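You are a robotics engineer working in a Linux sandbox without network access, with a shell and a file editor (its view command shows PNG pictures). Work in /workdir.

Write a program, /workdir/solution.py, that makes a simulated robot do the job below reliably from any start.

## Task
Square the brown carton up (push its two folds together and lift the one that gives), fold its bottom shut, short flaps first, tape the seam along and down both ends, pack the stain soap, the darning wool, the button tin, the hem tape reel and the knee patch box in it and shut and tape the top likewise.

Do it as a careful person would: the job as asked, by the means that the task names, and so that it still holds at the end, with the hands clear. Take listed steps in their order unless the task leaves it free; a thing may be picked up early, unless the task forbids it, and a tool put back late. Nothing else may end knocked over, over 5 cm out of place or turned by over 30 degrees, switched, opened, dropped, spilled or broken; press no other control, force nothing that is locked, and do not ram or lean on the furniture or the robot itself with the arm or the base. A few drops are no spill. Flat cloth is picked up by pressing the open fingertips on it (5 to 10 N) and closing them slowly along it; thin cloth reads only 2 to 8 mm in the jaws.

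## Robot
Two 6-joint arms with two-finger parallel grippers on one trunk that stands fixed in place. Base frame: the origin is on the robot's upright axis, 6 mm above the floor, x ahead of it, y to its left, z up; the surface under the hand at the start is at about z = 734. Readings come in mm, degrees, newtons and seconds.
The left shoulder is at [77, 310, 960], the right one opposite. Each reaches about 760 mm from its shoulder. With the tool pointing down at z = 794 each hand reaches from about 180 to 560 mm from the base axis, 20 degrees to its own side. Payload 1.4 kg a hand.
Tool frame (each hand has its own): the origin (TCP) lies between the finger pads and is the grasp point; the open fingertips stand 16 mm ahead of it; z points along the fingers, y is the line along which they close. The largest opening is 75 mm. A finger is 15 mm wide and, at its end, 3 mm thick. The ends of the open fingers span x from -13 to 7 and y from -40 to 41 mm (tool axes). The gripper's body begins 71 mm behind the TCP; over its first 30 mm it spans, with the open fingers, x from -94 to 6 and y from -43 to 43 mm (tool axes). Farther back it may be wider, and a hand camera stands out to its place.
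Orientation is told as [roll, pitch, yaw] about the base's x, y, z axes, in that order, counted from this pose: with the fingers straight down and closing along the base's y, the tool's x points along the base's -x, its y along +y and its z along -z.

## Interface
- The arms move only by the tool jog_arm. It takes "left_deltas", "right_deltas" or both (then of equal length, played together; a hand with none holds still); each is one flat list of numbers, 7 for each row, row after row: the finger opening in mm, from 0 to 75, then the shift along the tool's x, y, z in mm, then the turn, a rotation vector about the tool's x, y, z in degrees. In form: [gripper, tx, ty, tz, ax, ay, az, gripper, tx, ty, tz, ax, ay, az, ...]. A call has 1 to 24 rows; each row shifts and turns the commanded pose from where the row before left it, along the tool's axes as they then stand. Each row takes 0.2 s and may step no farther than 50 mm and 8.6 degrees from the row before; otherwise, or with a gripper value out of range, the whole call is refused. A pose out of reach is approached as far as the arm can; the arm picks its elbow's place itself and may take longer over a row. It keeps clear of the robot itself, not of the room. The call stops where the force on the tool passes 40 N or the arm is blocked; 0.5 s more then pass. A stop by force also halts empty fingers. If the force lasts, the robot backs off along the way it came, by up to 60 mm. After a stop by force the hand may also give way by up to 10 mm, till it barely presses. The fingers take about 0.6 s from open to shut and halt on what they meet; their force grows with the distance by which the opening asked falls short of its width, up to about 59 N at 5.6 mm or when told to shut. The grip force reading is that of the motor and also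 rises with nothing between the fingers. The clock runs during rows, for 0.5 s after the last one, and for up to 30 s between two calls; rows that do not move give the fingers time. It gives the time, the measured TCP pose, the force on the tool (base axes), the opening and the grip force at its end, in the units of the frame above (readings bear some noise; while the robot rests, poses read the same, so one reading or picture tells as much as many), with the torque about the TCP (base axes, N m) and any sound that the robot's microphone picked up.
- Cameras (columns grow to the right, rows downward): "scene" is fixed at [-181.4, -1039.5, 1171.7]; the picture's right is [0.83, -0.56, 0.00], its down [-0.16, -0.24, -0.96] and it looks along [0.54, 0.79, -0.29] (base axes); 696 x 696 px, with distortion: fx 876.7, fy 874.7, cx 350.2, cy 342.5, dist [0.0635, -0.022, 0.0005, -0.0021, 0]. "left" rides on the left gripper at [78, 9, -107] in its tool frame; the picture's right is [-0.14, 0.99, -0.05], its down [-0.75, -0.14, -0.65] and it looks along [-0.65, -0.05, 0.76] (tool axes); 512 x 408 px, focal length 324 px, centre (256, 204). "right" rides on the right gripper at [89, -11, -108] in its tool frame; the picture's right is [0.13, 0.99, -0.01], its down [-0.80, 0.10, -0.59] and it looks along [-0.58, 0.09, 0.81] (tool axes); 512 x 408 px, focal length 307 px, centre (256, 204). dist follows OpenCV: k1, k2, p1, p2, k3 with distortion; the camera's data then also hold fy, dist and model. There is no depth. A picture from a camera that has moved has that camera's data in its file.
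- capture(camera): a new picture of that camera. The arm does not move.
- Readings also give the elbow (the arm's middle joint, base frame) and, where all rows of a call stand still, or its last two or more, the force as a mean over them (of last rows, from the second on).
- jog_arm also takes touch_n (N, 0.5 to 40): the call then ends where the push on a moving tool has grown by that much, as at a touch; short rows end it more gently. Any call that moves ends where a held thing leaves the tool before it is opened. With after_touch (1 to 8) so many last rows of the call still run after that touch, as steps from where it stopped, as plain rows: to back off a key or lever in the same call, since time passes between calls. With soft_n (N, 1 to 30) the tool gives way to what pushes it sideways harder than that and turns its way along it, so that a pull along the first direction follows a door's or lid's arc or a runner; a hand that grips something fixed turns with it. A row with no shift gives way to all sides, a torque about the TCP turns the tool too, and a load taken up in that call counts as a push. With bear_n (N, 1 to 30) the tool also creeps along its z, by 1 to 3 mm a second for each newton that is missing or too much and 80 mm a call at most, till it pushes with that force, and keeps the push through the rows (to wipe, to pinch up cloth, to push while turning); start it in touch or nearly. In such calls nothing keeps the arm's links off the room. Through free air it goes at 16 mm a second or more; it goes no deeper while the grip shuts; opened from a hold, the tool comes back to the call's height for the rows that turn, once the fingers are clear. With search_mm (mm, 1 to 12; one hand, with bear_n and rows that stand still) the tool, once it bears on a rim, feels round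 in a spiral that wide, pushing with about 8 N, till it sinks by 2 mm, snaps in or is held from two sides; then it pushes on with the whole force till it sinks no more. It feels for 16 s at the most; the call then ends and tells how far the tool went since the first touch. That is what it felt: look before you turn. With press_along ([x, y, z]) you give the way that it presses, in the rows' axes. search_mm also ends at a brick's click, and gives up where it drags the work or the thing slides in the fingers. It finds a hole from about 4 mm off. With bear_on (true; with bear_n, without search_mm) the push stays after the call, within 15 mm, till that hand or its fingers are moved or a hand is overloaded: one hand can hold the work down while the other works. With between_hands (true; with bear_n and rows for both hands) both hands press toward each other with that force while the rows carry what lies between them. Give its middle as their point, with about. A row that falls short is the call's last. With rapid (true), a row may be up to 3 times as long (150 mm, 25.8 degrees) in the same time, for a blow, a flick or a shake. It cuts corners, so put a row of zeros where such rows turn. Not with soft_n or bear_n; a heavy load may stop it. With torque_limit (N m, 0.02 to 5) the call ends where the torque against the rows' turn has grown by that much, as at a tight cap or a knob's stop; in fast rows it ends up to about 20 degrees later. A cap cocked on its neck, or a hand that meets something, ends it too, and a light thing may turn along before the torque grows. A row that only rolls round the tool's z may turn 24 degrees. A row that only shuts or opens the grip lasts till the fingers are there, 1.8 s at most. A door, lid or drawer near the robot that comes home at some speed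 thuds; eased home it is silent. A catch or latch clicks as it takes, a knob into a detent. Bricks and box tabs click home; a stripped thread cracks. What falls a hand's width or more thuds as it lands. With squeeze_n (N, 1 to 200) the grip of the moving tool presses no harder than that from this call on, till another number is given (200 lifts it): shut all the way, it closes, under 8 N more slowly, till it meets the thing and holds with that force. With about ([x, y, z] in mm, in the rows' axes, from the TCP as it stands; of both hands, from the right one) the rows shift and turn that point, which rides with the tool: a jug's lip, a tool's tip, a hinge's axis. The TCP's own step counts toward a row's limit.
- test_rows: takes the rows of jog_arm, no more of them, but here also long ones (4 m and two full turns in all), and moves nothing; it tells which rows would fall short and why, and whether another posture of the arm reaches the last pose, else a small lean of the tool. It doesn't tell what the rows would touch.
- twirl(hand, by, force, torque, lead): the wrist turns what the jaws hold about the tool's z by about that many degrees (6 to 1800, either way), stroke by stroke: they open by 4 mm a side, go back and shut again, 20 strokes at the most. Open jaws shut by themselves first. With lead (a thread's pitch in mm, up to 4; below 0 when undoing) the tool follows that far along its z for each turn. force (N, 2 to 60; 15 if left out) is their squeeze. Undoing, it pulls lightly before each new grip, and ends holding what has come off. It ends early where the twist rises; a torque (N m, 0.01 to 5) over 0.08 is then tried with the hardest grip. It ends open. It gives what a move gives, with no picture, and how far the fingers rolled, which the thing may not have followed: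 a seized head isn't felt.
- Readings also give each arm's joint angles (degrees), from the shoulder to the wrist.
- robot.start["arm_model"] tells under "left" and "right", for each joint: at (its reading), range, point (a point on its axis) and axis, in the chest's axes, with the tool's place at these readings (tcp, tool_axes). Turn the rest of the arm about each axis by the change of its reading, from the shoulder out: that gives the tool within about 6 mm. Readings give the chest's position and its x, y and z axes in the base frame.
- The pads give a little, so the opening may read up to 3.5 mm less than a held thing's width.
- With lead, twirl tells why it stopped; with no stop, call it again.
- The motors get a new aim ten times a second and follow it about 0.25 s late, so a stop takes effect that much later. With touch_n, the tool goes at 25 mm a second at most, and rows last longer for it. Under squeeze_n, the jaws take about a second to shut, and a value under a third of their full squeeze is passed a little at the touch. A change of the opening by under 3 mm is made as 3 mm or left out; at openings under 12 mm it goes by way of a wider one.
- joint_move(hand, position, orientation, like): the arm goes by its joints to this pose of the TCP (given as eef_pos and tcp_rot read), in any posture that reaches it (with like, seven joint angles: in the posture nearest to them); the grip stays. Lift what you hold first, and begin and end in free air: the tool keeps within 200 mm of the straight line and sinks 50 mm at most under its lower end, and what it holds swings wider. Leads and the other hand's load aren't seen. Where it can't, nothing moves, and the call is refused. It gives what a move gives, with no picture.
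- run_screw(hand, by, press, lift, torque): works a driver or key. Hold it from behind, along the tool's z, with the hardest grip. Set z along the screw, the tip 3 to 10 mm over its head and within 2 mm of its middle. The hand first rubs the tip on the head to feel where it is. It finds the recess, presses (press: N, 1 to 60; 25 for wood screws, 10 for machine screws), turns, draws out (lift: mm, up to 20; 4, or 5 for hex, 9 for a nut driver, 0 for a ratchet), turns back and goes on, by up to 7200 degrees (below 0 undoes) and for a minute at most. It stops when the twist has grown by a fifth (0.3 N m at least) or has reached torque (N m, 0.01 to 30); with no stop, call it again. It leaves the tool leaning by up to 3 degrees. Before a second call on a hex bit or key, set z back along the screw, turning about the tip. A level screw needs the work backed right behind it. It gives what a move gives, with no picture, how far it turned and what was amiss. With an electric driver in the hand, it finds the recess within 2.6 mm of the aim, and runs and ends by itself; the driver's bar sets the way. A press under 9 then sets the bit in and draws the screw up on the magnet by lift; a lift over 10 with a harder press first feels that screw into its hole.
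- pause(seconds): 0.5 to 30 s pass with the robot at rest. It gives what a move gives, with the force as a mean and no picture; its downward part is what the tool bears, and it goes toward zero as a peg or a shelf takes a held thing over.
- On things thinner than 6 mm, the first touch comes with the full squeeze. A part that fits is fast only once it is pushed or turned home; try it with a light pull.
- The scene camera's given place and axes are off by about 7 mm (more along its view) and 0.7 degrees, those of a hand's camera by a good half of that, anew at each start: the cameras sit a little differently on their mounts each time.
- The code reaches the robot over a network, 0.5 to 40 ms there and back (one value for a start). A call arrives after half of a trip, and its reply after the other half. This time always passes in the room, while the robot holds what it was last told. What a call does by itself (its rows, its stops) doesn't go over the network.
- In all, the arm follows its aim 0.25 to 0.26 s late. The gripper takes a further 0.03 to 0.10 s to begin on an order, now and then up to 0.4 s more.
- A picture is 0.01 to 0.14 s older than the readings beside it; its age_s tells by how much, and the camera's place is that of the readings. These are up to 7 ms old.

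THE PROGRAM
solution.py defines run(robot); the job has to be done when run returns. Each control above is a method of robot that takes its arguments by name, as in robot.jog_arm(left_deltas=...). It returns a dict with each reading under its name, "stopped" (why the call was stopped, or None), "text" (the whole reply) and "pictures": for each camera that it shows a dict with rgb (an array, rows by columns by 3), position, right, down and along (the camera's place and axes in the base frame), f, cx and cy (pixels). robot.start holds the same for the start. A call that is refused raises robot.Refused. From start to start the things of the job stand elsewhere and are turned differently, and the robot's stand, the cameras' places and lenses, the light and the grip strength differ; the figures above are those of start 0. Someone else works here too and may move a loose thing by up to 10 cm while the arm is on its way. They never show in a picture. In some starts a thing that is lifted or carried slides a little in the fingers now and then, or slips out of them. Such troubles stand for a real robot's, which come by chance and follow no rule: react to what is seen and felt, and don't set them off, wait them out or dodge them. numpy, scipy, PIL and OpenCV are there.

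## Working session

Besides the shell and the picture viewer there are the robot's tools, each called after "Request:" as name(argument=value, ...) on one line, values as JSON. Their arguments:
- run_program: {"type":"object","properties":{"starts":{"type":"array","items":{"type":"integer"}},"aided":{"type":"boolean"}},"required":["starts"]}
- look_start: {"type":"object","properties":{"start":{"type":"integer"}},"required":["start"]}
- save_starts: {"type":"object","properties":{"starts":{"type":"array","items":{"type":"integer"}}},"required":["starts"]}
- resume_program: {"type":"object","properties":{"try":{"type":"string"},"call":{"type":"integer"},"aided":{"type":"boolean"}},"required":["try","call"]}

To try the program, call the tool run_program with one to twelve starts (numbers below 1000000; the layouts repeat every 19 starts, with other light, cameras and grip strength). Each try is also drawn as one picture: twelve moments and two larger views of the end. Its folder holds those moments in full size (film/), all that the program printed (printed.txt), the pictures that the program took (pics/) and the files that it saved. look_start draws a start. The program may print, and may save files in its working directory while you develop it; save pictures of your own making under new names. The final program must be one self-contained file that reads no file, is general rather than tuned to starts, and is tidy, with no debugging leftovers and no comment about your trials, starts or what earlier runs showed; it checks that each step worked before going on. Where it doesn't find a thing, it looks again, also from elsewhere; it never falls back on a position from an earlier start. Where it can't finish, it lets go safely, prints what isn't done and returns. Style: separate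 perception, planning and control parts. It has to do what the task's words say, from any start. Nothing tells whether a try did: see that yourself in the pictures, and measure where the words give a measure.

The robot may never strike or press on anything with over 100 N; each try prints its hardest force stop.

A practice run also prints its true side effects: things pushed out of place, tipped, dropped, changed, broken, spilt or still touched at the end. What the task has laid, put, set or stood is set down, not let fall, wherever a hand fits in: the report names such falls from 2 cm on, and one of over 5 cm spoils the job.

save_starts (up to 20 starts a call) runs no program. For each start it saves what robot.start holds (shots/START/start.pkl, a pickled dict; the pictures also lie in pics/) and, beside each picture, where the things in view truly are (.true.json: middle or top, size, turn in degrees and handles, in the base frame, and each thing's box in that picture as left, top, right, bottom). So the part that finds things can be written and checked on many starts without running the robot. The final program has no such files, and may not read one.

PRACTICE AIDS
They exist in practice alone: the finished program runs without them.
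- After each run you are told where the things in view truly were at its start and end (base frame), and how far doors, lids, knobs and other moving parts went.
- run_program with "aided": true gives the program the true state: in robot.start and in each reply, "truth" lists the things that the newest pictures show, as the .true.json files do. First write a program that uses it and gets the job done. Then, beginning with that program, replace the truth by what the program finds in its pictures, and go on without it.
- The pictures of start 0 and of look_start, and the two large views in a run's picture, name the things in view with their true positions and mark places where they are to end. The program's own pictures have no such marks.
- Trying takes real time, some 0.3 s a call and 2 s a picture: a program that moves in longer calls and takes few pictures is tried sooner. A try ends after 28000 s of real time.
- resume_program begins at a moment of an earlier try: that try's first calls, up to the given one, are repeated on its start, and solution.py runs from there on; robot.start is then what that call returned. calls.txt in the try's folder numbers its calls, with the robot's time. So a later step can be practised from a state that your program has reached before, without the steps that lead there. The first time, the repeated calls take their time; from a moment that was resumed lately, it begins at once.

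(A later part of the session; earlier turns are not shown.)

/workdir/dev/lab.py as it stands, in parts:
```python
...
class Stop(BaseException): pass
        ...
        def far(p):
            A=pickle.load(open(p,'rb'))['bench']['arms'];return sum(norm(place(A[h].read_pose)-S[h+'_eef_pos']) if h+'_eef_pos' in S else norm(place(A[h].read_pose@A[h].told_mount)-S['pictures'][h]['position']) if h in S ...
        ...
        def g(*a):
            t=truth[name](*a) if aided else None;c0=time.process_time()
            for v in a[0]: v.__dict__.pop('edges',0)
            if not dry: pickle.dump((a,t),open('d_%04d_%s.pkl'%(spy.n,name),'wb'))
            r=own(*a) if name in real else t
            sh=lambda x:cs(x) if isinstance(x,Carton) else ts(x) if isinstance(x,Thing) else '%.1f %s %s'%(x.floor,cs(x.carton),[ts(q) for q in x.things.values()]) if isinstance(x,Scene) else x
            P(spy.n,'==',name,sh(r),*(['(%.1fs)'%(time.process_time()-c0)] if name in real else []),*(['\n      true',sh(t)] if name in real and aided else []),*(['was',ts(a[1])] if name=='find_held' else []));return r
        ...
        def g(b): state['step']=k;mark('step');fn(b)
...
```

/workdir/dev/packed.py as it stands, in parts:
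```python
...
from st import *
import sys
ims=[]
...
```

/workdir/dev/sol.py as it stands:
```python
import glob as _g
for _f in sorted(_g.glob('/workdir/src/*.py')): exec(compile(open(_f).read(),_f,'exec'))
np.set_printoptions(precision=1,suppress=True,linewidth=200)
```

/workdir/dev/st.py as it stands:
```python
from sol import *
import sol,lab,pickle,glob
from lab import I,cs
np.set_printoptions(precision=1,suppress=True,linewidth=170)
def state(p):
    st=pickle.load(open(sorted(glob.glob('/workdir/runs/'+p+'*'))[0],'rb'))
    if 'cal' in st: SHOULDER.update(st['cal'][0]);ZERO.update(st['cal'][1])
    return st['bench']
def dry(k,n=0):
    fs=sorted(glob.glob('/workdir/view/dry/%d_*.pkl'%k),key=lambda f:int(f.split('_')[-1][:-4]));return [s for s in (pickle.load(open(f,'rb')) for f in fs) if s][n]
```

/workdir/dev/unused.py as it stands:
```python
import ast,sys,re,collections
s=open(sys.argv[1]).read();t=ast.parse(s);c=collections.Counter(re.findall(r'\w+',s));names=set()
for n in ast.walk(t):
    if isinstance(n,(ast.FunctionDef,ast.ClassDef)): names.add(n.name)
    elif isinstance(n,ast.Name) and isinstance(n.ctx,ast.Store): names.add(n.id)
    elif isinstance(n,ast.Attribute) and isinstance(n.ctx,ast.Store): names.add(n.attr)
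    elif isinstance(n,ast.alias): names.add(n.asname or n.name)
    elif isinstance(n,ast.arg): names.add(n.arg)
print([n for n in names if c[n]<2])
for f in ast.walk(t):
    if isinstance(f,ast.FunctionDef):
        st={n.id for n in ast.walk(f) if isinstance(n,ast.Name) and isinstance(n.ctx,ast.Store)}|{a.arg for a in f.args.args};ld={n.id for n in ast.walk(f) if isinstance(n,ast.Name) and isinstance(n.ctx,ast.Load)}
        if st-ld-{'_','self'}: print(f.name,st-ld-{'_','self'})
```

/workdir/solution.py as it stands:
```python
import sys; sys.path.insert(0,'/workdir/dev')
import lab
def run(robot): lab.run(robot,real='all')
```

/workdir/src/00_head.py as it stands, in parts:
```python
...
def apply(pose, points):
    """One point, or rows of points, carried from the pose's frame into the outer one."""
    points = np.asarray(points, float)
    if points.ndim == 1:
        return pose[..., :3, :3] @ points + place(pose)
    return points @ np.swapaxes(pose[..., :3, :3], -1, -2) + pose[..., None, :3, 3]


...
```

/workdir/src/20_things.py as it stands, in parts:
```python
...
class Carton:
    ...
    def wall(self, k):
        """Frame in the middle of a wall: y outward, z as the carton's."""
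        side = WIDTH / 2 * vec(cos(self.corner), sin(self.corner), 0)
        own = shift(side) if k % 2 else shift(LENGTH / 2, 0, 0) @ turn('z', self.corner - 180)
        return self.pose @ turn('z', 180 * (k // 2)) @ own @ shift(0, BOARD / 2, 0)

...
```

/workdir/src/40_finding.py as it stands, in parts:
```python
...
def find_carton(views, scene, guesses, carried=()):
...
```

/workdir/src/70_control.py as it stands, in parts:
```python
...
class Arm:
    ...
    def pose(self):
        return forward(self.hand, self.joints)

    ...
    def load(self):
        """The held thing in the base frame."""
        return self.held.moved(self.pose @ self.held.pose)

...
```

View /workdir/view/b.png

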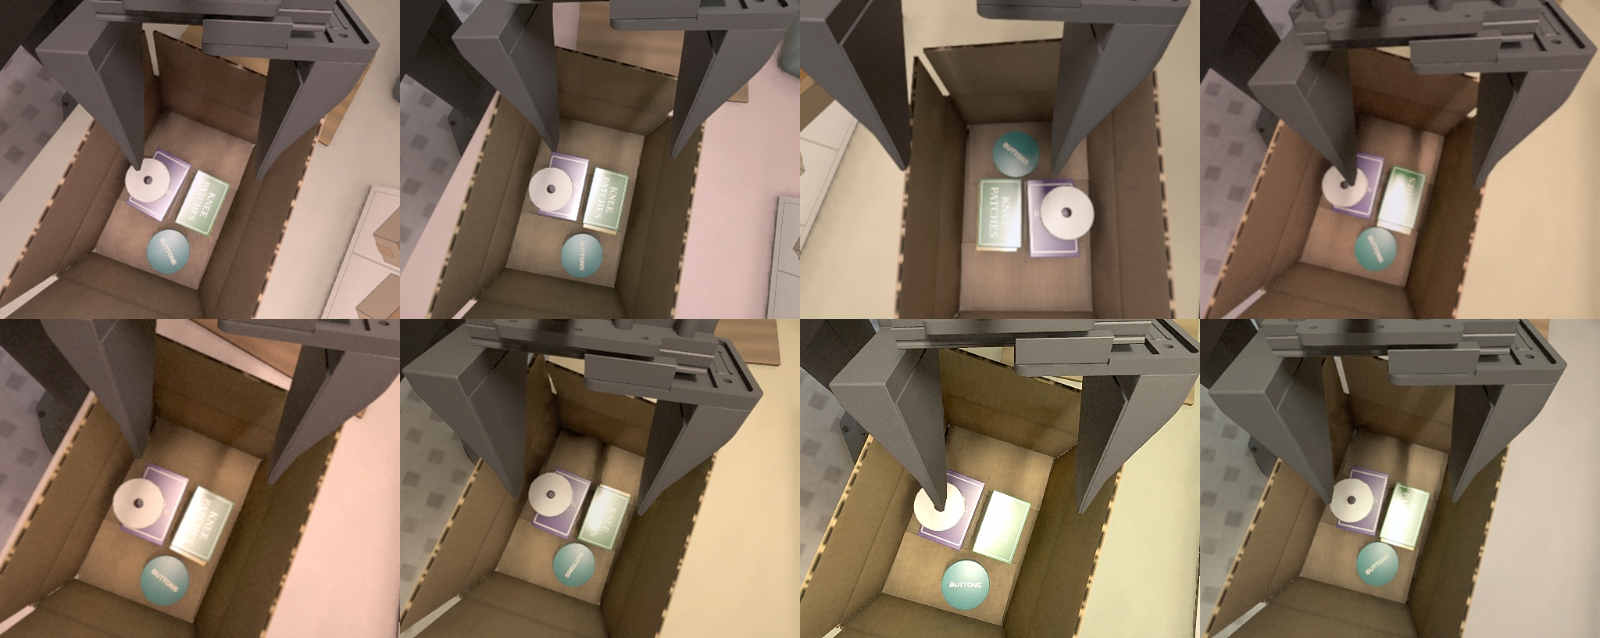

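View /workdir/view/a.png

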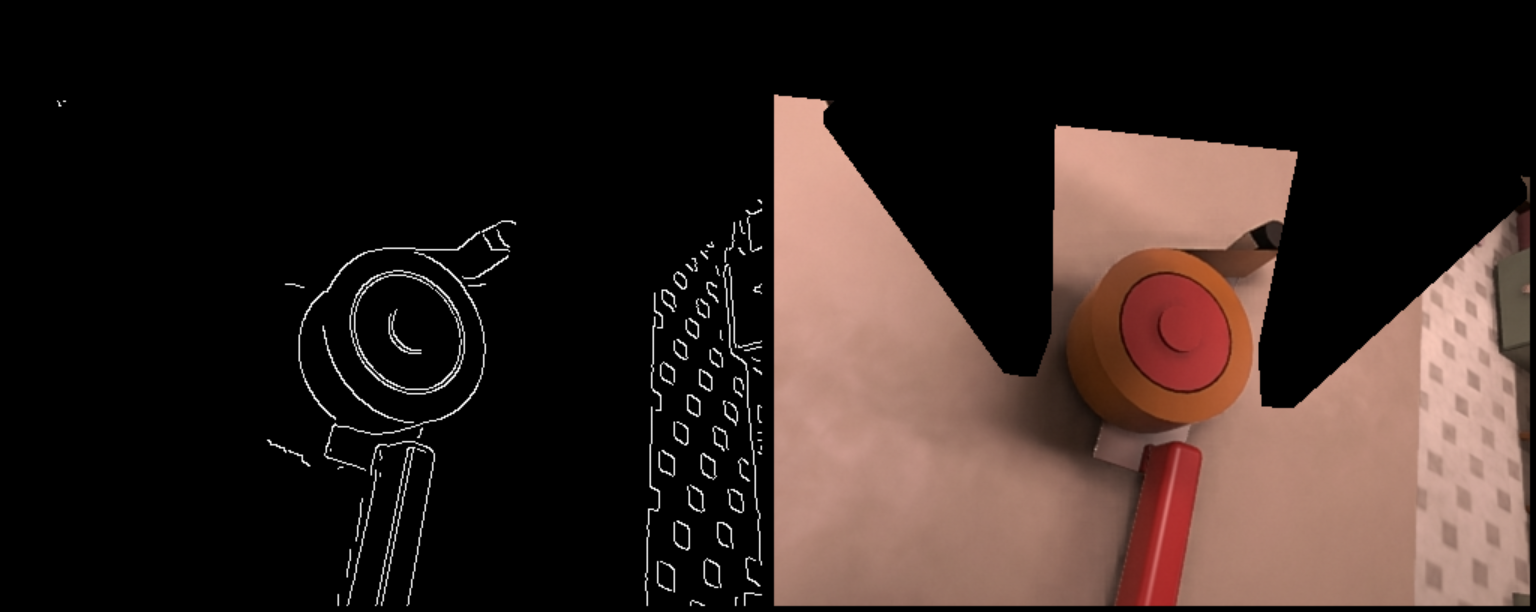

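View /workdir/runs/081_start138/film.png

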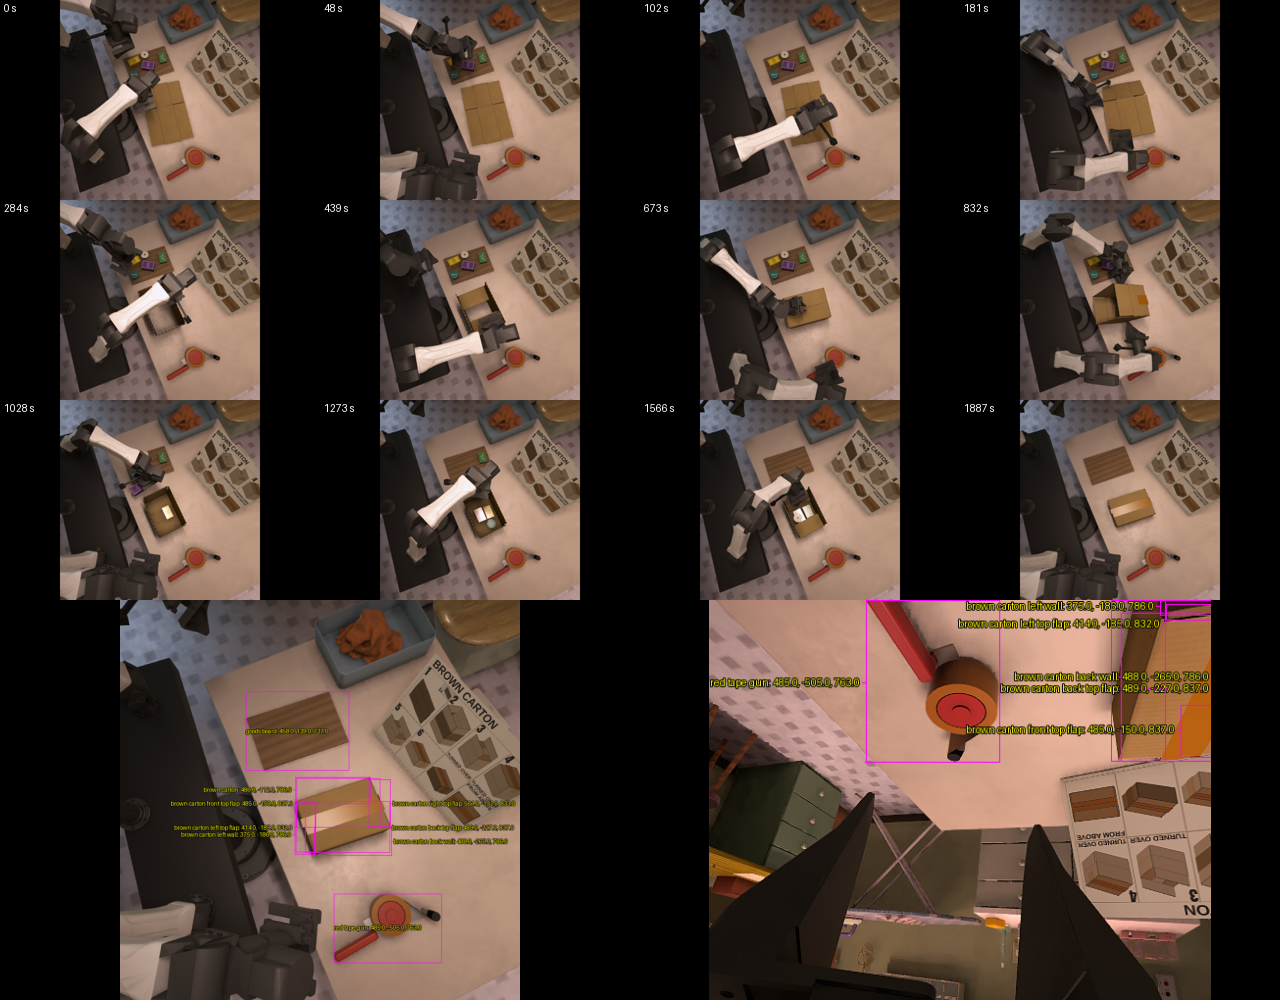

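```bash
cd /workdir && cat dev/farlook.py; cat > dev/legs.py <<'EOF'
# rectified end walls with tape (10 mm ticks): rows = bottom near leg, bottom far leg, top near leg, [top far leg]
from st import *
import sys
def rect(w,c,k,down=False):
    x,z=np.meshgrid(np.arange(-45,45,.5),np.arange(52.5,-50,-.5))
    p=apply(inv(w.pose)@c.wall(k),vec(x,2,-z if down else z));uv=np.float32(p[...,:2]/p[...,2:]*w.focal+w.centre)
    im=cv2.remap(w.rgb,uv[...,0],uv[...,1],cv2.INTER_LINEAR);im=np.uint8(np.clip(im*150./(1+np.median(im[...,0])),0,255));im[::20,:12]=255;return im
rows=[]
for d in sorted(glob.glob('/workdir/runs/%s_*'%sys.argv[1])):
    state(sorted(glob.glob(d+'/s_*.pkl'))[-1].split('runs/')[1]);row=[];up=False
    for f in sorted(glob.glob(d+'/d_*find_carton.pkl')):
        (v,sc,g,*_),t=pickle.load(open(f,'rb'))
        if g[0].shut and (len(row)!=1 or g[0].pose[2,2]<0):
            c=find_carton(v,sc,g)
            if not c: continue
            row.append(rect(v[1],c,min(SHORT,key=lambda k:c.wall(k)[0,3])))
    row=(row+[np.zeros((205,180,3),np.uint8)]*3)[:3]
    if os.path.exists(d+'/far.pkl'):
        w,c=pickle.load(open(d+'/far.pkl','rb'));row.append(rect(w,c,max(SHORT,key=lambda k:c.wall(k)[0,3])))
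    rows.append(np.vstack(row))
n=max(len(r) for r in rows)
cv2.imwrite('/workdir/view/a.png',np.hstack([np.pad(r,((0,n-len(r)),(0,0),(0,0))) for r in rows])[...,::-1])
EOF
sed -i 's/^import sys$/import sys,os/' dev/legs.py; dev/py dev/legs.py 081
```

```text
import pickle
c=b.scene.carton
if c.taped:
    k=max(SHORT,key=lambda k:c.wall(k)[0,3]);vs=[]
    for h,az in (('left',38),('right',-45)):
        try: b.face(h,place(c.wall(k)),az,45,230);vs.append(b.view(h));b.park(h)
        except Trouble as t: P('farlook',t)
    pickle.dump((vs,c,k),open('far.pkl','wb'))
```

View /workdir/view/a.png

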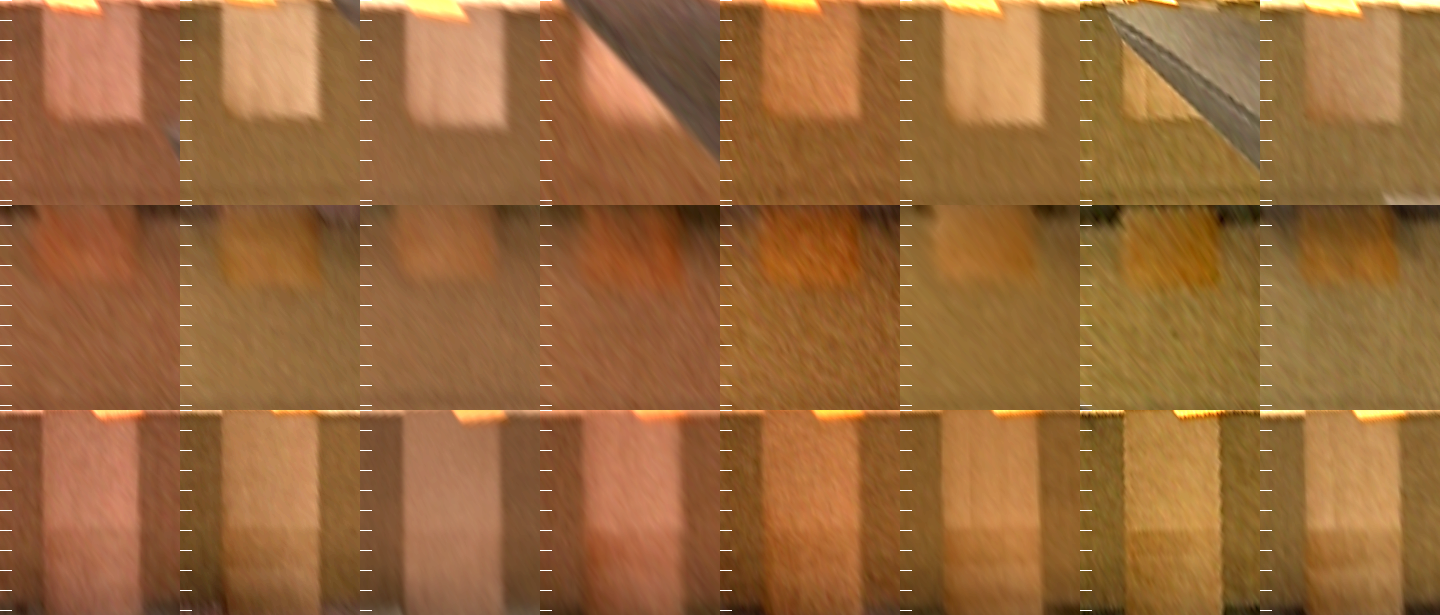

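```bash
cd /workdir && dev/build && python3 dev/unused.py solution.py; awk 'length>120' solution.py | wc -l; wc solution.py; cp solution.py old/solution_082.py
```

```text
['run']
0
  2574  15182 120862 solution.py
```

Request:
run_program(starts=[142,143,144,145,146,147,148,149])

```text
start 142: the program ran to its end; ended at 1830 s after 867 calls; force stops 0; side effects: none; picture: runs/082_start142/film.png
truly, at the start (base frame, mm): stain soap middle [585.0, 63.0, 759.0], turned -68.0 degrees; brown carton inside top [444.0, -167.0, 817.0], turned -89.0 degrees; darning wool middle [485.0, 57.0, 765.0], turned 61.0 degrees; button tin middle [385.0, 93.0, 758.0], turned 161.0 degrees; hem tape reel middle [525.0, 137.0, 759.0], turned 171.0 degrees; knee patch box middle [403.0, 161.0, 756.0], turned 139.0 degrees; brown carton front bottom flap middle [399.0, -168.0, 741.0], turned to 0.0 degrees (shut 90.0, open 0.0); brown carton left bottom flap middle [403.0, -133.0, 747.0], turned to 0.0 degrees (shut 90.0, open 0.0); brown carton back bottom flap middle [403.0, -318.0, 750.0], turned to 0.0 degrees (shut 90.0, open 0.0); brown carton left wall middle [488.0, -131.0, 747.0], turned to 2.0 degrees (shut 90.0, open 0.0); brown carton back wall middle [492.0, -316.0, 750.0], turned to 178.0 degrees (shut 90.0, open 0.0); brown carton right bottom flap middle [407.0, -353.0, 743.0], turned to -0.0 degrees (shut 90.0, open 0.0); brown carton right wall middle [492.0, -351.0, 743.0], turned to 2.0 degrees (shut 90.0, open 0.0); brown carton left top flap middle [572.0, -129.0, 747.0], turned to 0.0 degrees (shut 90.0, open 0.0); brown carton front top flap middle [577.0, -164.0, 741.0], turned to 0.0 degrees (shut 90.0, open 0.0); brown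 carton back top flap middle [580.0, -314.0, 750.0], turned to 0.0 degrees (shut 90.0, open 0.0)
truly, at the end (base frame, mm): brown carton middle [486.0, -121.0, 791.0], turned -1.0 degrees; brown carton left top flap middle [414.0, -194.0, 837.0], turned to 90.8 degrees (shut 90.0, open 0.0); brown carton back top flap middle [489.0, -236.0, 842.0], turned to 90.3 degrees (shut 90.0, open 0.0); brown carton left wall middle [375.0, -195.0, 791.0], turned to 87.4 degrees (shut 90.0, open 0.0); brown carton back wall middle [489.0, -274.0, 791.0], turned to 92.6 degrees (shut 90.0, open 0.0); brown carton front top flap middle [485.0, -159.0, 842.0], turned to 90.3 degrees (shut 90.0, open 0.0); brown carton right top flap middle [561.0, -201.0, 838.0], turned to 90.2 degrees (shut 90.0, open 0.0); red tape gun middle [505.0, -561.0, 768.0], turned 9.0 degrees; brown carton back bottom flap middle [489.0, -236.0, 741.0], turned to 90.0 degrees (shut 90.0, open 0.0)
truly, parts that move: brown carton front bottom flap turns from 90 (shut) to 0 (open) degrees: 0 at the start, -4.2 to 90.4 on the way, 90 at the end; brown carton left bottom flap turns from 90 (shut) to 0 (open) degrees: 0 at the start, 0 to 153.4 on the way, 89.7 at the end; brown carton back bottom flap turns from 90 (shut) to 0 (open) degrees: 0 at the start, -14.4 to 90.4 on the way, 90 at the end; brown carton left wall turns from 90 (shut) to 0 (open) degrees: 2 at the start, 2 to 135 on the way, 87.4 at the end; brown carton back wall turns from 90 (shut) to 0 (open) degrees: 178 at the start, 45 to 178 on the way, 92.6 at the end; brown carton right bottom flap turns from 90 (shut) to 0 (open) degrees: -0 at the start, -0 to 151.4 on the way, 89.7 at the end; brown carton right wall turns from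 90 (shut) to 0 (open) degrees: 2 at the start, 2 to 135 on the way, 87.4 at the end; brown carton left top flap turns from 90 (shut) to 0 (open) degrees: 0 at the start, 0 to 152.8 on the way, 90.8 at the end
The carton is packed and sealed.

start 143: the program ran to its end; ended at 1785 s after 866 calls; force stops 0; side effects: none; picture: runs/082_start143/film.png
truly, at the start (base frame, mm): stain soap middle [551.0, 136.0, 755.0], turned 147.0 degrees; brown carton inside top [480.0, -129.0, 814.0], turned -81.0 degrees; darning wool middle [463.0, 81.0, 761.0], turned 104.0 degrees; button tin middle [367.0, 96.0, 755.0], turned -126.0 degrees; hem tape reel middle [470.0, 169.0, 755.0], turned 101.0 degrees; knee patch box middle [354.0, 183.0, 752.0], turned -73.0 degrees; brown carton left bottom flap middle [435.0, -101.0, 744.0], turned to 0.0 degrees (shut 90.0, open 0.0); brown carton front bottom flap middle [437.0, -136.0, 737.0], turned to 0.0 degrees (shut 90.0, open 0.0); brown carton back bottom flap middle [459.0, -284.0, 746.0], turned to 0.0 degrees (shut 90.0, open 0.0); brown carton left wall middle [519.0, -88.0, 744.0], turned to 2.0 degrees (shut 90.0, open 0.0); brown carton right bottom flap middle [468.0, -318.0, 740.0], turned to -0.0 degrees (shut 90.0, open 0.0); brown carton back wall middle [547.0, -271.0, 746.0], turned to 178.0 degrees (shut 90.0, open 0.0); brown carton left top flap middle [603.0, -75.0, 744.0], turned to 0.0 degrees (shut 90.0, open 0.0); brown carton right wall middle [552.0, -306.0, 740.0], turned to 2.0 degrees (shut 90.0, open 0.0); goods board middle [457.0, 133.0, 738.0], turned -97.0 degrees; brown carton front top flap middle [612.0, -109.0, 737.0], turned to 0.0 degrees (shut 90.0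, open 0.0)
truly, at the end (base frame, mm): brown carton middle [472.0, -90.0, 788.0], turned 2.0 degrees; brown carton left top flap middle [404.0, -168.0, 834.0], turned to 90.3 degrees (shut 90.0, open 0.0); brown carton back top flap middle [483.0, -205.0, 838.0], turned to 90.3 degrees (shut 90.0, open 0.0); brown carton left wall middle [366.0, -171.0, 788.0], turned to 87.5 degrees (shut 90.0, open 0.0); brown carton back wall middle [484.0, -243.0, 788.0], turned to 92.5 degrees (shut 90.0, open 0.0); goods board middle [457.0, 133.0, 738.0], turned -97.0 degrees; brown carton front top flap middle [473.0, -128.0, 838.0], turned to 90.3 degrees (shut 90.0, open 0.0); red tape gun middle [520.0, -533.0, 764.0], turned 2.0 degrees; brown carton back bottom flap middle [483.0, -205.0, 737.0], turned to 90.0 degrees (shut 90.0, open 0.0)
truly, parts that move: brown carton left bottom flap turns from 90 (shut) to 0 (open) degrees: 0 at the start, -0.3 to 152.6 on the way, 89.7 at the end; brown carton front bottom flap turns from 90 (shut) to 0 (open) degrees: 0 at the start, -3.3 to 90.4 on the way, 90 at the end; brown carton back bottom flap turns from 90 (shut) to 0 (open) degrees: 0 at the start, -8.8 to 90.4 on the way, 90 at the end; brown carton left wall turns from 90 (shut) to 0 (open) degrees: 2 at the start, 2 to 135 on the way, 87.5 at the end; brown carton right bottom flap turns from 90 (shut) to 0 (open) degrees: -0 at the start, -0 to 151.9 on the way, 89.7 at the end; brown carton back wall turns from 90 (shut) to 0 (open) degrees: 178 at the start, 45 to 178 on the way, 92.5 at the end; brown carton left top flap turns from 90 (shut) to 0 (open) degrees: 0 at the start, 0 to 150.5 on the way, 90.3 at the end; brown carton right wall turns from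 90 (shut) to 0 (open) degrees: 2 at the start, 2 to 135 on the way, 87.5 at the end
The carton is packed and sealed.

start 144: the program ran to its end; ended at 1976 s after 942 calls; force stops 0; side effects: none; picture: runs/082_start144/film.png
truly, at the start (base frame, mm): brown carton middle [471.0, -161.0, 741.0], turned -97.0 degrees; stain soap middle [602.0, 121.0, 759.0], turned 18.0 degrees; brown carton inside top [426.0, -155.0, 817.0], turned -97.0 degrees; darning wool middle [381.0, 121.0, 765.0], turned -23.0 degrees; button tin middle [416.0, 40.0, 758.0], turned 132.0 degrees; hem tape reel middle [458.0, 134.0, 759.0], turned -48.0 degrees; knee patch box middle [514.0, 86.0, 756.0], turned 134.0 degrees; goods board middle [486.0, 107.0, 742.0], turned -69.0 degrees; brown carton left bottom flap middle [391.0, -115.0, 747.0], turned to 0.0 degrees (shut 90.0, open 0.0); brown carton front bottom flap middle [382.0, -150.0, 741.0], turned to 0.0 degrees (shut 90.0, open 0.0); brown carton back bottom flap middle [364.0, -298.0, 750.0], turned to 0.0 degrees (shut 90.0, open 0.0); brown carton left wall middle [475.0, -126.0, 747.0], turned to 2.0 degrees (shut 90.0, open 0.0); brown carton right bottom flap middle [363.0, -334.0, 743.0], turned to -0.0 degrees (shut 90.0, open 0.0); brown carton back wall middle [452.0, -309.0, 750.0], turned to 178.0 degrees (shut 90.0, open 0.0); brown carton right wall middle [447.0, -344.0, 743.0], turned to 2.0 degrees (shut 90.0, open 0.0); brown carton left top flap middle [559.0, -136.0, 747.0], turned to 0.0 degrees (shut 90.0, open 0.0)
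truly, at the end (base frame, mm): brown carton middle [461.0, -84.0, 791.0], turned 4.0 degrees; brown carton left top flap middle [396.0, -164.0, 838.0], turned to 90.0 degrees (shut 90.0, open 0.0); brown carton back top flap middle [475.0, -199.0, 842.0], turned to 90.3 degrees (shut 90.0, open 0.0); brown carton left wall middle [358.0, -168.0, 791.0], turned to 87.4 degrees (shut 90.0, open 0.0); brown carton back wall middle [477.0, -237.0, 791.0], turned to 92.6 degrees (shut 90.0, open 0.0); red tape gun middle [436.0, -576.0, 768.0], turned -5.0 degrees; brown carton front top flap middle [464.0, -122.0, 842.0], turned to 90.3 degrees (shut 90.0, open 0.0); brown carton right top flap middle [543.0, -158.0, 838.0], turned to 90.0 degrees (shut 90.0, open 0.0); goods board middle [486.0, 113.0, 742.0], turned -71.0 degrees; brown carton back bottom flap middle [475.0, -199.0, 741.0], turned to 90.0 degrees (shut 90.0, open 0.0)
truly, parts that move: brown carton left bottom flap turns from 90 (shut) to 0 (open) degrees: 0 at the start, -0.1 to 152.9 on the way, 89.7 at the end; brown carton front bottom flap turns from 90 (shut) to 0 (open) degrees: 0 at the start, -3 to 90.4 on the way, 90 at the end; brown carton back bottom flap turns from 90 (shut) to 0 (open) degrees: 0 at the start, -12.8 to 90.4 on the way, 90 at the end; brown carton left wall turns from 90 (shut) to 0 (open) degrees: 2 at the start, 2 to 135 on the way, 87.4 at the end; brown carton right bottom flap turns from 90 (shut) to 0 (open) degrees: -0 at the start, -0 to 151.6 on the way, 89.7 at the end; brown carton back wall turns from 90 (shut) to 0 (open) degrees: 178 at the start, 45 to 178 on the way, 92.6 at the end; brown carton right wall turns from 90 (shut) to 0 (open) degrees: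 2 at the start, 2 to 135 on the way, 87.4 at the end; brown carton left top flap turns from 90 (shut) to 0 (open) degrees: 0 at the start, 0 to 150.4 on the way, 90 at the end
Setback: the tape parted too soon.
The carton is packed and sealed.

start 145: the program ran to its end; ended at 1824 s after 880 calls; force stops 0; side effects: none; picture: runs/082_start145/film.png
truly, at the start (base frame, mm): brown carton middle [501.0, -103.0, 740.0], turned -72.0 degrees; stain soap middle [471.0, 104.0, 758.0], turned 63.0 degrees; brown carton inside top [458.0, -116.0, 817.0], turned -72.0 degrees; darning wool middle [544.0, 156.0, 764.0], turned -100.0 degrees; button tin middle [365.0, 136.0, 758.0], turned 44.0 degrees; hem tape reel middle [462.0, 220.0, 758.0], turned -154.0 degrees; knee patch box middle [366.0, 221.0, 755.0], turned -150.0 degrees; brown carton left bottom flap middle [409.0, -95.0, 746.0], turned to 0.0 degrees (shut 90.0, open 0.0); goods board middle [460.0, 156.0, 741.0], turned -99.0 degrees; brown carton front bottom flap middle [416.0, -130.0, 740.0], turned to 0.0 degrees (shut 90.0, open 0.0); brown carton left wall middle [490.0, -69.0, 746.0], turned to 2.0 degrees (shut 90.0, open 0.0); brown carton back bottom flap middle [462.0, -272.0, 749.0], turned to 0.0 degrees (shut 90.0, open 0.0); brown carton right bottom flap middle [476.0, -305.0, 742.0], turned to -0.0 degrees (shut 90.0, open 0.0); brown carton back wall middle [547.0, -245.0, 749.0], turned to 178.0 degrees (shut 90.0, open 0.0); brown carton left top flap middle [571.0, -43.0, 746.0], turned to 0.0 degrees (shut 90.0, open 0.0); brown carton front top flap middle [585.0, -75.0, 740.0], turned to 0.0 degrees (shut 90.0, open 0.0)
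truly, at the end (base frame, mm): brown carton middle [477.0, -95.0, 790.0], turned 4.0 degrees; brown carton left top flap middle [412.0, -175.0, 837.0], turned to 90.6 degrees (shut 90.0, open 0.0); brown carton back top flap middle [491.0, -210.0, 841.0], turned to 90.3 degrees (shut 90.0, open 0.0); brown carton left wall middle [374.0, -179.0, 790.0], turned to 87.5 degrees (shut 90.0, open 0.0); brown carton back wall middle [494.0, -248.0, 790.0], turned to 92.5 degrees (shut 90.0, open 0.0); brown carton front top flap middle [480.0, -133.0, 841.0], turned to 90.3 degrees (shut 90.0, open 0.0); goods board middle [460.0, 157.0, 741.0], turned -99.0 degrees; red tape gun middle [494.0, -543.0, 767.0], turned 16.0 degrees; brown carton right top flap middle [559.0, -168.0, 837.0], turned to 90.1 degrees (shut 90.0, open 0.0); brown carton back bottom flap middle [491.0, -210.0, 740.0], turned to 90.0 degrees (shut 90.0, open 0.0)
truly, parts that move: brown carton left bottom flap turns from 90 (shut) to 0 (open) degrees: 0 at the start, -0.6 to 152.8 on the way, 89.7 at the end; brown carton front bottom flap turns from 90 (shut) to 0 (open) degrees: 0 at the start, -4.5 to 90.4 on the way, 90 at the end; brown carton left wall turns from 90 (shut) to 0 (open) degrees: 2 at the start, 2 to 135 on the way, 87.5 at the end; brown carton back bottom flap turns from 90 (shut) to 0 (open) degrees: 0 at the start, -14.6 to 90.4 on the way, 90 at the end; brown carton right bottom flap turns from 90 (shut) to 0 (open) degrees: -0 at the start, -0 to 152 on the way, 89.7 at the end; brown carton back wall turns from 90 (shut) to 0 (open) degrees: 178 at the start, 45 to 178 on the way, 92.5 at the end; brown carton left top flap turns from 90 (shut) to 0 (open) degrees: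 0 at the start, 0 to 152.2 on the way, 90.6 at the end; brown carton front top flap turns from 90 (shut) to 0 (open) degrees: 0 at the start, -3.7 to 90.4 on the way, 90.3 at the end
The carton is packed and sealed.

start 146: the program ran to its end; ended at 1890 s after 901 calls; force stops 0; side effects: none; picture: runs/082_start146/film.png
truly, at the start (base frame, mm): stain soap middle [518.0, 117.0, 766.0], turned 118.0 degrees; brown carton inside top [458.0, -154.0, 825.0], turned -72.0 degrees; darning wool middle [416.0, 173.0, 772.0], turned -49.0 degrees; button tin middle [398.0, 89.0, 766.0], turned 53.0 degrees; hem tape reel middle [505.0, 210.0, 766.0], turned -48.0 degrees; knee patch box middle [599.0, 148.0, 763.0], turned 113.0 degrees; brown carton left bottom flap middle [409.0, -132.0, 755.0], turned to 0.0 degrees (shut 90.0, open 0.0); brown carton front bottom flap middle [416.0, -167.0, 748.0], turned to 0.0 degrees (shut 90.0, open 0.0); brown carton left wall middle [490.0, -107.0, 755.0], turned to 2.0 degrees (shut 90.0, open 0.0); brown carton back bottom flap middle [462.0, -310.0, 757.0], turned to 0.0 degrees (shut 90.0, open 0.0); brown carton left top flap middle [571.0, -81.0, 755.0], turned to 0.0 degrees (shut 90.0, open 0.0); brown carton right bottom flap middle [476.0, -342.0, 751.0], turned to -0.0 degrees (shut 90.0, open 0.0); brown carton front top flap middle [585.0, -113.0, 748.0], turned to 0.0 degrees (shut 90.0, open 0.0); brown carton back wall middle [546.0, -283.0, 757.0], turned to 178.0 degrees (shut 90.0, open 0.0); brown carton right wall middle [557.0, -316.0, 751.0], turned to 2.0 degrees (shut 90.0, open 0.0); goods board middle [512.0, 144.0, 749.0], turned -86.0 degrees
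truly, at the end (base frame, mm): brown carton middle [483.0, -107.0, 799.0], turned 0.0 degrees; brown carton left top flap middle [412.0, -181.0, 845.0], turned to 90.9 degrees (shut 90.0, open 0.0); brown carton back top flap middle [489.0, -222.0, 849.0], turned to 90.3 degrees (shut 90.0, open 0.0); brown carton left wall middle [374.0, -183.0, 799.0], turned to 87.4 degrees (shut 90.0, open 0.0); brown carton back wall middle [488.0, -260.0, 799.0], turned to 92.6 degrees (shut 90.0, open 0.0); brown carton front top flap middle [483.0, -145.0, 849.0], turned to 90.3 degrees (shut 90.0, open 0.0); red tape gun middle [520.0, -518.0, 775.0], turned 5.0 degrees; brown carton back bottom flap middle [489.0, -222.0, 748.0], turned to 90.0 degrees (shut 90.0, open 0.0); goods board middle [512.0, 144.0, 749.0], turned -86.0 degrees
truly, parts that move: brown carton left bottom flap turns from 90 (shut) to 0 (open) degrees: 0 at the start, -1 to 153.3 on the way, 89.7 at the end; brown carton front bottom flap turns from 90 (shut) to 0 (open) degrees: 0 at the start, -3.1 to 90.4 on the way, 90 at the end; brown carton left wall turns from 90 (shut) to 0 (open) degrees: 2 at the start, 2 to 135 on the way, 87.4 at the end; brown carton back bottom flap turns from 90 (shut) to 0 (open) degrees: 0 at the start, -12.9 to 90.3 on the way, 90 at the end; brown carton left top flap turns from 90 (shut) to 0 (open) degrees: 0 at the start, 0 to 151.3 on the way, 90.9 at the end; brown carton right bottom flap turns from 90 (shut) to 0 (open) degrees: -0 at the start, -0 to 151.7 on the way, 89.7 at the end; brown carton front top flap turns from 90 (shut) to 0 (open) degrees: 0 at the start, 0 to 90.4 on the way, 90.3 at the end; brown carton back wall turns from 90 (shut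) to 0 (open) degrees: 178 at the start, 45 to 178 on the way, 92.6 at the end
Setback: a move was cut short (stopped in row 8 (left hand): the held thing left the tool; the commanded pose is now the measured one).
The carton is packed and sealed.

start 147: the program ran to its end; ended at 1827 s after 844 calls; force stops 0; side effects: none; picture: runs/082_start147/film.png
truly, at the start (base frame, mm): stain soap middle [427.0, 4.0, 752.0], turned -117.0 degrees; brown carton inside top [408.0, -238.0, 811.0], turned -97.0 degrees; darning wool middle [366.0, 94.0, 758.0], turned 21.0 degrees; button tin middle [332.0, 18.0, 752.0], turned 147.0 degrees; hem tape reel middle [457.0, 77.0, 752.0], turned 128.0 degrees; knee patch box middle [536.0, -22.0, 749.0], turned -85.0 degrees; brown carton front bottom flap middle [364.0, -232.0, 734.0], turned to 0.0 degrees (shut 90.0, open 0.0); brown carton left bottom flap middle [372.0, -198.0, 741.0], turned to 0.0 degrees (shut 90.0, open 0.0); brown carton back bottom flap middle [344.0, -381.0, 743.0], turned to 0.0 degrees (shut 90.0, open 0.0); brown carton right bottom flap middle [344.0, -416.0, 737.0], turned to -0.0 degrees (shut 90.0, open 0.0); brown carton left wall middle [456.0, -209.0, 741.0], turned to 2.0 degrees (shut 90.0, open 0.0); brown carton back wall middle [433.0, -392.0, 743.0], turned to 178.0 degrees (shut 90.0, open 0.0); brown carton right wall middle [428.0, -427.0, 737.0], turned to 2.0 degrees (shut 90.0, open 0.0); brown carton left top flap middle [541.0, -220.0, 741.0], turned to 0.0 degrees (shut 90.0, open 0.0); brown carton front top flap middle [540.0, -255.0, 734.0], turned to 0.0 degrees (shut 90.0, open 0.0); brown carton back top flap middle [521.0, -404.0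, 743.0], turned to 0.0 degrees (shut 90.0, open 0.0)
truly, at the end (base frame, mm): brown carton middle [483.0, -265.0, 785.0], turned 178.0 degrees; brown carton right top flap middle [409.0, -184.0, 831.0], turned to 91.4 degrees (shut 90.0, open 0.0); brown carton front top flap middle [484.0, -227.0, 835.0], turned to 90.3 degrees (shut 90.0, open 0.0); brown carton right wall middle [371.0, -184.0, 785.0], turned to 87.4 degrees (shut 90.0, open 0.0); brown carton back top flap middle [481.0, -150.0, 835.0], turned to 90.3 degrees (shut 90.0, open 0.0); red tape gun middle [357.0, -641.0, 761.0], turned -13.0 degrees; brown carton front bottom flap middle [484.0, -227.0, 734.0], turned to 90.0 degrees (shut 90.0, open 0.0)
truly, parts that move: brown carton front bottom flap turns from 90 (shut) to 0 (open) degrees: 0 at the start, -2.5 to 90.4 on the way, 90 at the end; brown carton left bottom flap turns from 90 (shut) to 0 (open) degrees: 0 at the start, -0.5 to 153.3 on the way, 89.7 at the end; brown carton back bottom flap turns from 90 (shut) to 0 (open) degrees: 0 at the start, -19.3 to 90.4 on the way, 90 at the end; brown carton right bottom flap turns from 90 (shut) to 0 (open) degrees: -0 at the start, -0 to 151.7 on the way, 89.7 at the end; brown carton left wall turns from 90 (shut) to 0 (open) degrees: 2 at the start, 2 to 135 on the way, 87.4 at the end; brown carton back wall turns from 90 (shut) to 0 (open) degrees: 178 at the start, 45 to 178 on the way, 92.6 at the end; brown carton right wall turns from 90 (shut) to 0 (open) degrees: 2 at the start, 2 to 135 on the way, 87.4 at the end; brown carton left top flap turns from 90 (shut) to 0 (open) degrees: 0 at the start, -2.1 to 147.8 on the way, 90.3 at the end
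The carton is packed and sealed.

start 148: the program ran to its end; ended at 1978 s after 951 calls; force stops 0; side effects: none; picture: runs/082_start148/film.png
truly, at the start (base frame, mm): brown carton middle [484.0, -26.0, 744.0], turned -86.0 degrees; stain soap middle [343.0, 260.0, 762.0], turned 78.0 degrees; brown carton inside top [440.0, -29.0, 821.0], turned -86.0 degrees; darning wool middle [426.0, 162.0, 768.0], turned -152.0 degrees; button tin middle [346.0, 158.0, 762.0], turned -164.0 degrees; hem tape reel middle [425.0, 247.0, 762.0], turned 105.0 degrees; knee patch box middle [516.0, 197.0, 759.0], turned -19.0 degrees; brown carton front bottom flap middle [396.0, -33.0, 744.0], turned to 0.0 degrees (shut 90.0, open 0.0); brown carton left bottom flap middle [397.0, 3.0, 751.0], turned to 0.0 degrees (shut 90.0, open 0.0); brown carton back bottom flap middle [407.0, -182.0, 753.0], turned to 0.0 degrees (shut 90.0, open 0.0); goods board middle [433.0, 205.0, 745.0], turned -84.0 degrees; brown carton right bottom flap middle [414.0, -217.0, 747.0], turned to -0.0 degrees (shut 90.0, open 0.0); brown carton left wall middle [481.0, 9.0, 751.0], turned to 2.0 degrees (shut 90.0, open 0.0); brown carton back wall middle [496.0, -175.0, 753.0], turned to 178.0 degrees (shut 90.0, open 0.0); brown carton right wall middle [498.0, -211.0, 747.0], turned to 2.0 degrees (shut 90.0, open 0.0); brown carton left top flap middle [566.0, 16.0, 751.0], turned to 0.0 degrees (shut 90.0, open 0.0)
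truly, at the end (base frame, mm): brown carton middle [451.0, -100.0, 795.0], turned 2.0 degrees; brown carton left top flap middle [383.0, -177.0, 840.0], turned to 91.9 degrees (shut 90.0, open 0.0); brown carton back top flap middle [461.0, -215.0, 845.0], turned to 90.3 degrees (shut 90.0, open 0.0); brown carton left wall middle [345.0, -180.0, 795.0], turned to 87.4 degrees (shut 90.0, open 0.0); brown carton back wall middle [462.0, -253.0, 795.0], turned to 92.6 degrees (shut 90.0, open 0.0); goods board middle [433.0, 205.0, 745.0], turned -84.0 degrees; brown carton front top flap middle [452.0, -138.0, 845.0], turned to 90.3 degrees (shut 90.0, open 0.0); brown carton back bottom flap middle [461.0, -215.0, 744.0], turned to 90.0 degrees (shut 90.0, open 0.0); red tape gun middle [547.0, -474.0, 771.0], turned 3.0 degrees
truly, parts that move: brown carton front bottom flap turns from 90 (shut) to 0 (open) degrees: 0 at the start, -4.3 to 90.4 on the way, 90 at the end; brown carton left bottom flap turns from 90 (shut) to 0 (open) degrees: 0 at the start, 0 to 157 on the way, 89.7 at the end; brown carton back bottom flap turns from 90 (shut) to 0 (open) degrees: 0 at the start, -9.4 to 90.4 on the way, 90 at the end; brown carton right bottom flap turns from 90 (shut) to 0 (open) degrees: -0 at the start, -0 to 152.6 on the way, 89.7 at the end; brown carton left wall turns from 90 (shut) to 0 (open) degrees: 2 at the start, 2 to 135 on the way, 87.4 at the end; brown carton back wall turns from 90 (shut) to 0 (open) degrees: 178 at the start, 45 to 178 on the way, 92.6 at the end; brown carton right wall turns from 90 (shut) to 0 (open) degrees: 2 at the start, 2 to 135 on the way, 87.4 at the end; brown carton left top flap turns from 90 (shut) to 0 (open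) degrees: 0 at the start, 0 to 153.3 on the way, 91.9 at the end
Setback: the tape parted too soon.
The carton is packed and sealed.

start 149: the program ran to its end; ended at 1842 s after 863 calls; force stops 0; side effects: none; picture: runs/082_start149/film.png
truly, at the start (base frame, mm): brown carton middle [509.0, -170.0, 747.0], turned -62.0 degrees; stain soap middle [485.0, 70.0, 765.0], turned -114.0 degrees; brown carton inside top [470.0, -192.0, 823.0], turned -62.0 degrees; darning wool middle [406.0, 144.0, 771.0], turned -109.0 degrees; button tin middle [380.0, 80.0, 764.0], turned 62.0 degrees; hem tape reel middle [519.0, 144.0, 765.0], turned 68.0 degrees; knee patch box middle [599.0, 106.0, 762.0], turned 24.0 degrees; brown carton left bottom flap middle [417.0, -180.0, 753.0], turned to 0.0 degrees (shut 90.0, open 0.0); brown carton front bottom flap middle [431.0, -213.0, 747.0], turned to 0.0 degrees (shut 90.0, open 0.0); brown carton left wall middle [492.0, -139.0, 753.0], turned to 2.0 degrees (shut 90.0, open 0.0); brown carton left top flap middle [567.0, -99.0, 753.0], turned to 0.0 degrees (shut 90.0, open 0.0); brown carton back bottom flap middle [502.0, -344.0, 756.0], turned to 0.0 degrees (shut 90.0, open 0.0); brown carton front top flap middle [587.0, -128.0, 747.0], turned to 0.0 degrees (shut 90.0, open 0.0); brown carton back wall middle [580.0, -302.0, 756.0], turned to 178.0 degrees (shut 90.0, open 0.0); brown carton right bottom flap middle [522.0, -373.0, 749.0], turned to -0.0 degrees (shut 90.0, open 0.0); goods board middle [496.0, 116.0, 748.0], turned -90.0 degrees
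truly, at the end (base frame, mm): brown carton middle [478.0, -98.0, 797.0], turned 2.0 degrees; brown carton left top flap middle [410.0, -176.0, 844.0], turned to 90.2 degrees (shut 90.0, open 0.0); brown carton back top flap middle [488.0, -213.0, 848.0], turned to 90.3 degrees (shut 90.0, open 0.0); brown carton left wall middle [372.0, -178.0, 797.0], turned to 87.5 degrees (shut 90.0, open 0.0); brown carton back wall middle [489.0, -251.0, 797.0], turned to 92.5 degrees (shut 90.0, open 0.0); red tape gun middle [438.0, -526.0, 774.0], turned -29.0 degrees; brown carton front top flap middle [480.0, -136.0, 848.0], turned to 90.3 degrees (shut 90.0, open 0.0); brown carton back bottom flap middle [488.0, -213.0, 747.0], turned to 90.0 degrees (shut 90.0, open 0.0); goods board middle [498.0, 118.0, 748.0], turned -91.0 degrees
truly, parts that move: brown carton left bottom flap turns from 90 (shut) to 0 (open) degrees: 0 at the start, 0 to 151.5 on the way, 89.7 at the end; brown carton front bottom flap turns from 90 (shut) to 0 (open) degrees: 0 at the start, -3.7 to 90.4 on the way, 90 at the end; brown carton left wall turns from 90 (shut) to 0 (open) degrees: 2 at the start, 2 to 135 on the way, 87.5 at the end; brown carton left top flap turns from 90 (shut) to 0 (open) degrees: 0 at the start, 0 to 149.6 on the way, 90.2 at the end; brown carton back bottom flap turns from 90 (shut) to 0 (open) degrees: 0 at the start, -10.7 to 90.4 on the way, 90 at the end; brown carton front top flap turns from 90 (shut) to 0 (open) degrees: 0 at the start, -1.9 to 90.4 on the way, 90.3 at the end; brown carton back wall turns from 90 (shut) to 0 (open) degrees: 178 at the start, 45 to 178 on the way, 92.5 at the end; brown carton right bottom flap turns from 90 (shut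) to 0 (open) degrees: -0 at the start, -0.1 to 151.6 on the way, 89.7 at the end
Setback: a move was cut short (stopped in row 6 (right hand): the held thing left the tool; the commanded pose is now the measured one).
The carton is packed and sealed.
```

```bash
cd /workdir && for s in 144 148; do python3 - <<EOF
L=[l.split() for l in open('runs/082_start$s/calls.txt') if l[0].isdigit()]
out=[];n=0
for i,l in enumerate(L):
    if l[-1]=='jog_arm': n+=1
    else:
        if n>=14: out.append('%s-%s(%d,t%s)'%(L[i-n][0],L[i-1][0],n,L[i-n][1]))
        n=0
print($s,' '.join(out))
EOF
ls runs/082_start$s/pics | grep png | sort -n | tail -32 | tr '\n' ' '; echo; done; dev/g 081 136 318 345 | cut -c1-150
```

```text
144 68-81(14,t155.2) 96-118(23,t206.6) 136-153(18,t289.2) 165-181(17,t349.2) 330-373(44,t728.0) 395-419(25,t844.7) 439-455(17,t940.6) 492-510(19,t1071.3) 571-586(16,t1235.6) 618-633(16,t1326.0) 669-685(17,t1424.6) 694-710(17,t1469.8) 828-846(19,t1759.0) 884-926(43,t1872.8)
801_left.png 802_right.png 812_left.png 813_right.png 816_left.png 817_right.png 826_left.png 827_right.png 830_left.png 831_right.png 842_left.png 843_right.png 846_left.png 847_right.png 866_left.png 867_right.png 869_left.png 870_right.png 875_right.png 877_right.png 889_right.png 909_right.png 922_left.png 923_right.png 926_left.png 927_right.png 932_right.png 934_right.png 946_right.png 990_right.png 1003_left.png 1004_right.png 
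148 72-85(14,t153.6) 100-122(23,t205.3) 144-160(17,t307.8) 171-187(17,t358.6) 328-346(19,t708.4) 386-429(44,t825.4) 449-473(25,t939.5) 493-508(16,t1033.1) 543-558(16,t1139.3) 620-638(19,t1299.8) 671-686(16,t1401.3) 725-741(17,t1524.1) 761-777(17,t1586.2) 894-936(43,t1878.4)
847_left.png 848_right.png 855_left.png 856_right.png 860_left.png 861_right.png 869_left.png 870_right.png 873_left.png 874_right.png 882_left.png 883_right.png 885_left.png 886_right.png 895_left.png 896_right.png 899_left.png 900_right.png 910_left.png 911_right.png 915_left.png 916_right.png 934_left.png 935_right.png 938_left.png 939_right.png 945_right.png 948_right.png 959_right.png 1004_right.png 1015_left.png 1016_right.png 
318 take:16 R[313 -632 752] m[0 0 -1] F[0 0 -1] g55
319 take:17 R[313 -632 752] m[0 0 0] F[0 0 -1] g55
320 take:20 R[312 -633 752] m[1 1 0] F[0 0 0] g22
321 take:27 R[313 -633 752] m[0 1 4] F[-1 1 4] g22 held[5 3 2]
322 take:27 R[312 -629 760] m[0 -3 1] F[0 0 6] g22 held[4 2 1]
323 take:28 R[314 -631 833] m[-1 -1 -1] F[0 0 5] g22 held[3 1 1]
325 go:48 R[564 -194 1085] m[-1 1 1] F[1 1 4] g22 held[1 1 6]
326 == find_held [589 -215 1064] y-3 
      true [593 -212 1063] y-1 was [592 -213 1057] y-5
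327 roll_alo:71 R[593 -213 861] m[4 1 4] F[1 0 4] g22 held[4 3 -2]
328 roll_alo:71 R[591 -214 867] m[-7 3 -2] F[-1 1 4] g22 held[4 3 -3]
329 roll_alo:71 R[589 -214 867] m[-5 3 -1] F[-5 1 4] g22 held[5 3 -2]
330 roll_alo:71 R[587 -213 875] m[-2 2 -3] F[-5 2 6] g22 held[5 2 -2]
  # 331 ['heard: rip']
331 roll_alo:71 R[583 -213 891] m[1 2 -8] F[-4 2 5] g22 held[5 2 -1]
332 roll_alo:71 R[583 -212 900] m[1 1 -6] F[-4 2 5] g22 held[4 3 -1]
333 roll_alo:71 R[583 -210 899] m[1 -1 5] F[-4 1 5] g22 held[5 3 -3]
334 roll_alo:71 R[585 -207 921] m[0 -4 -2] F[1 1 5] g22 held[6 3 -3]
335 roll_alo:71 R[578 -206 943] m[2 -4 -5] F[0 0 5] g22 held[6 3 -2]
336 roll_alo:71 R[550 -203 937] m[13 -6 4] F[0 0 4] g22 held[5 3 -3]
  # 337 ['heard: rip']
337 roll_alo:71 R[548 -200 934] m[9 -8 -8] F[0 1 -1] g22 held[5 3 -1]
338 roll_alo:71 R[549 -201 934] m[6 -8 -7] F[0 0 -6] g22 held[4 3 -1]
339 roll_alo:71 R[545 -201 932] m[-3 -6 -6] F[-2 -1 -7] g22 held[5 4 0]
  # 340 ['heard: rip']
340 roll_alo:71 R[530 -204 932] m[0 -1 -6] F[-2 -1 -6] g22 held[5 4 0]
341 roll_alo:71 R[530 -204 933] m[0 -2 -6] F[0 -1 -6] g22 held[5 3 0]
342 draw:112 L[465 -204 928] m[-5 5 -13] F[0 0 -7] g21
343 draw:113 C[464 -197 868] y174 u[91 90 91 90] L[450 -183 934] m[-4 1 -3] F[-1 0 -1] g21
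344 draw:114 C[464 -197 868] y175 u[91 90 91 90] L[508 -144 933] m[-3 -1 0] F[-2 2 2] g0
345 draw:115 C[464 -197 868] y174 u[91 90 91 90] L[511 -150 927] m[-5 5 -12] F[-1 1 -1] g0
```

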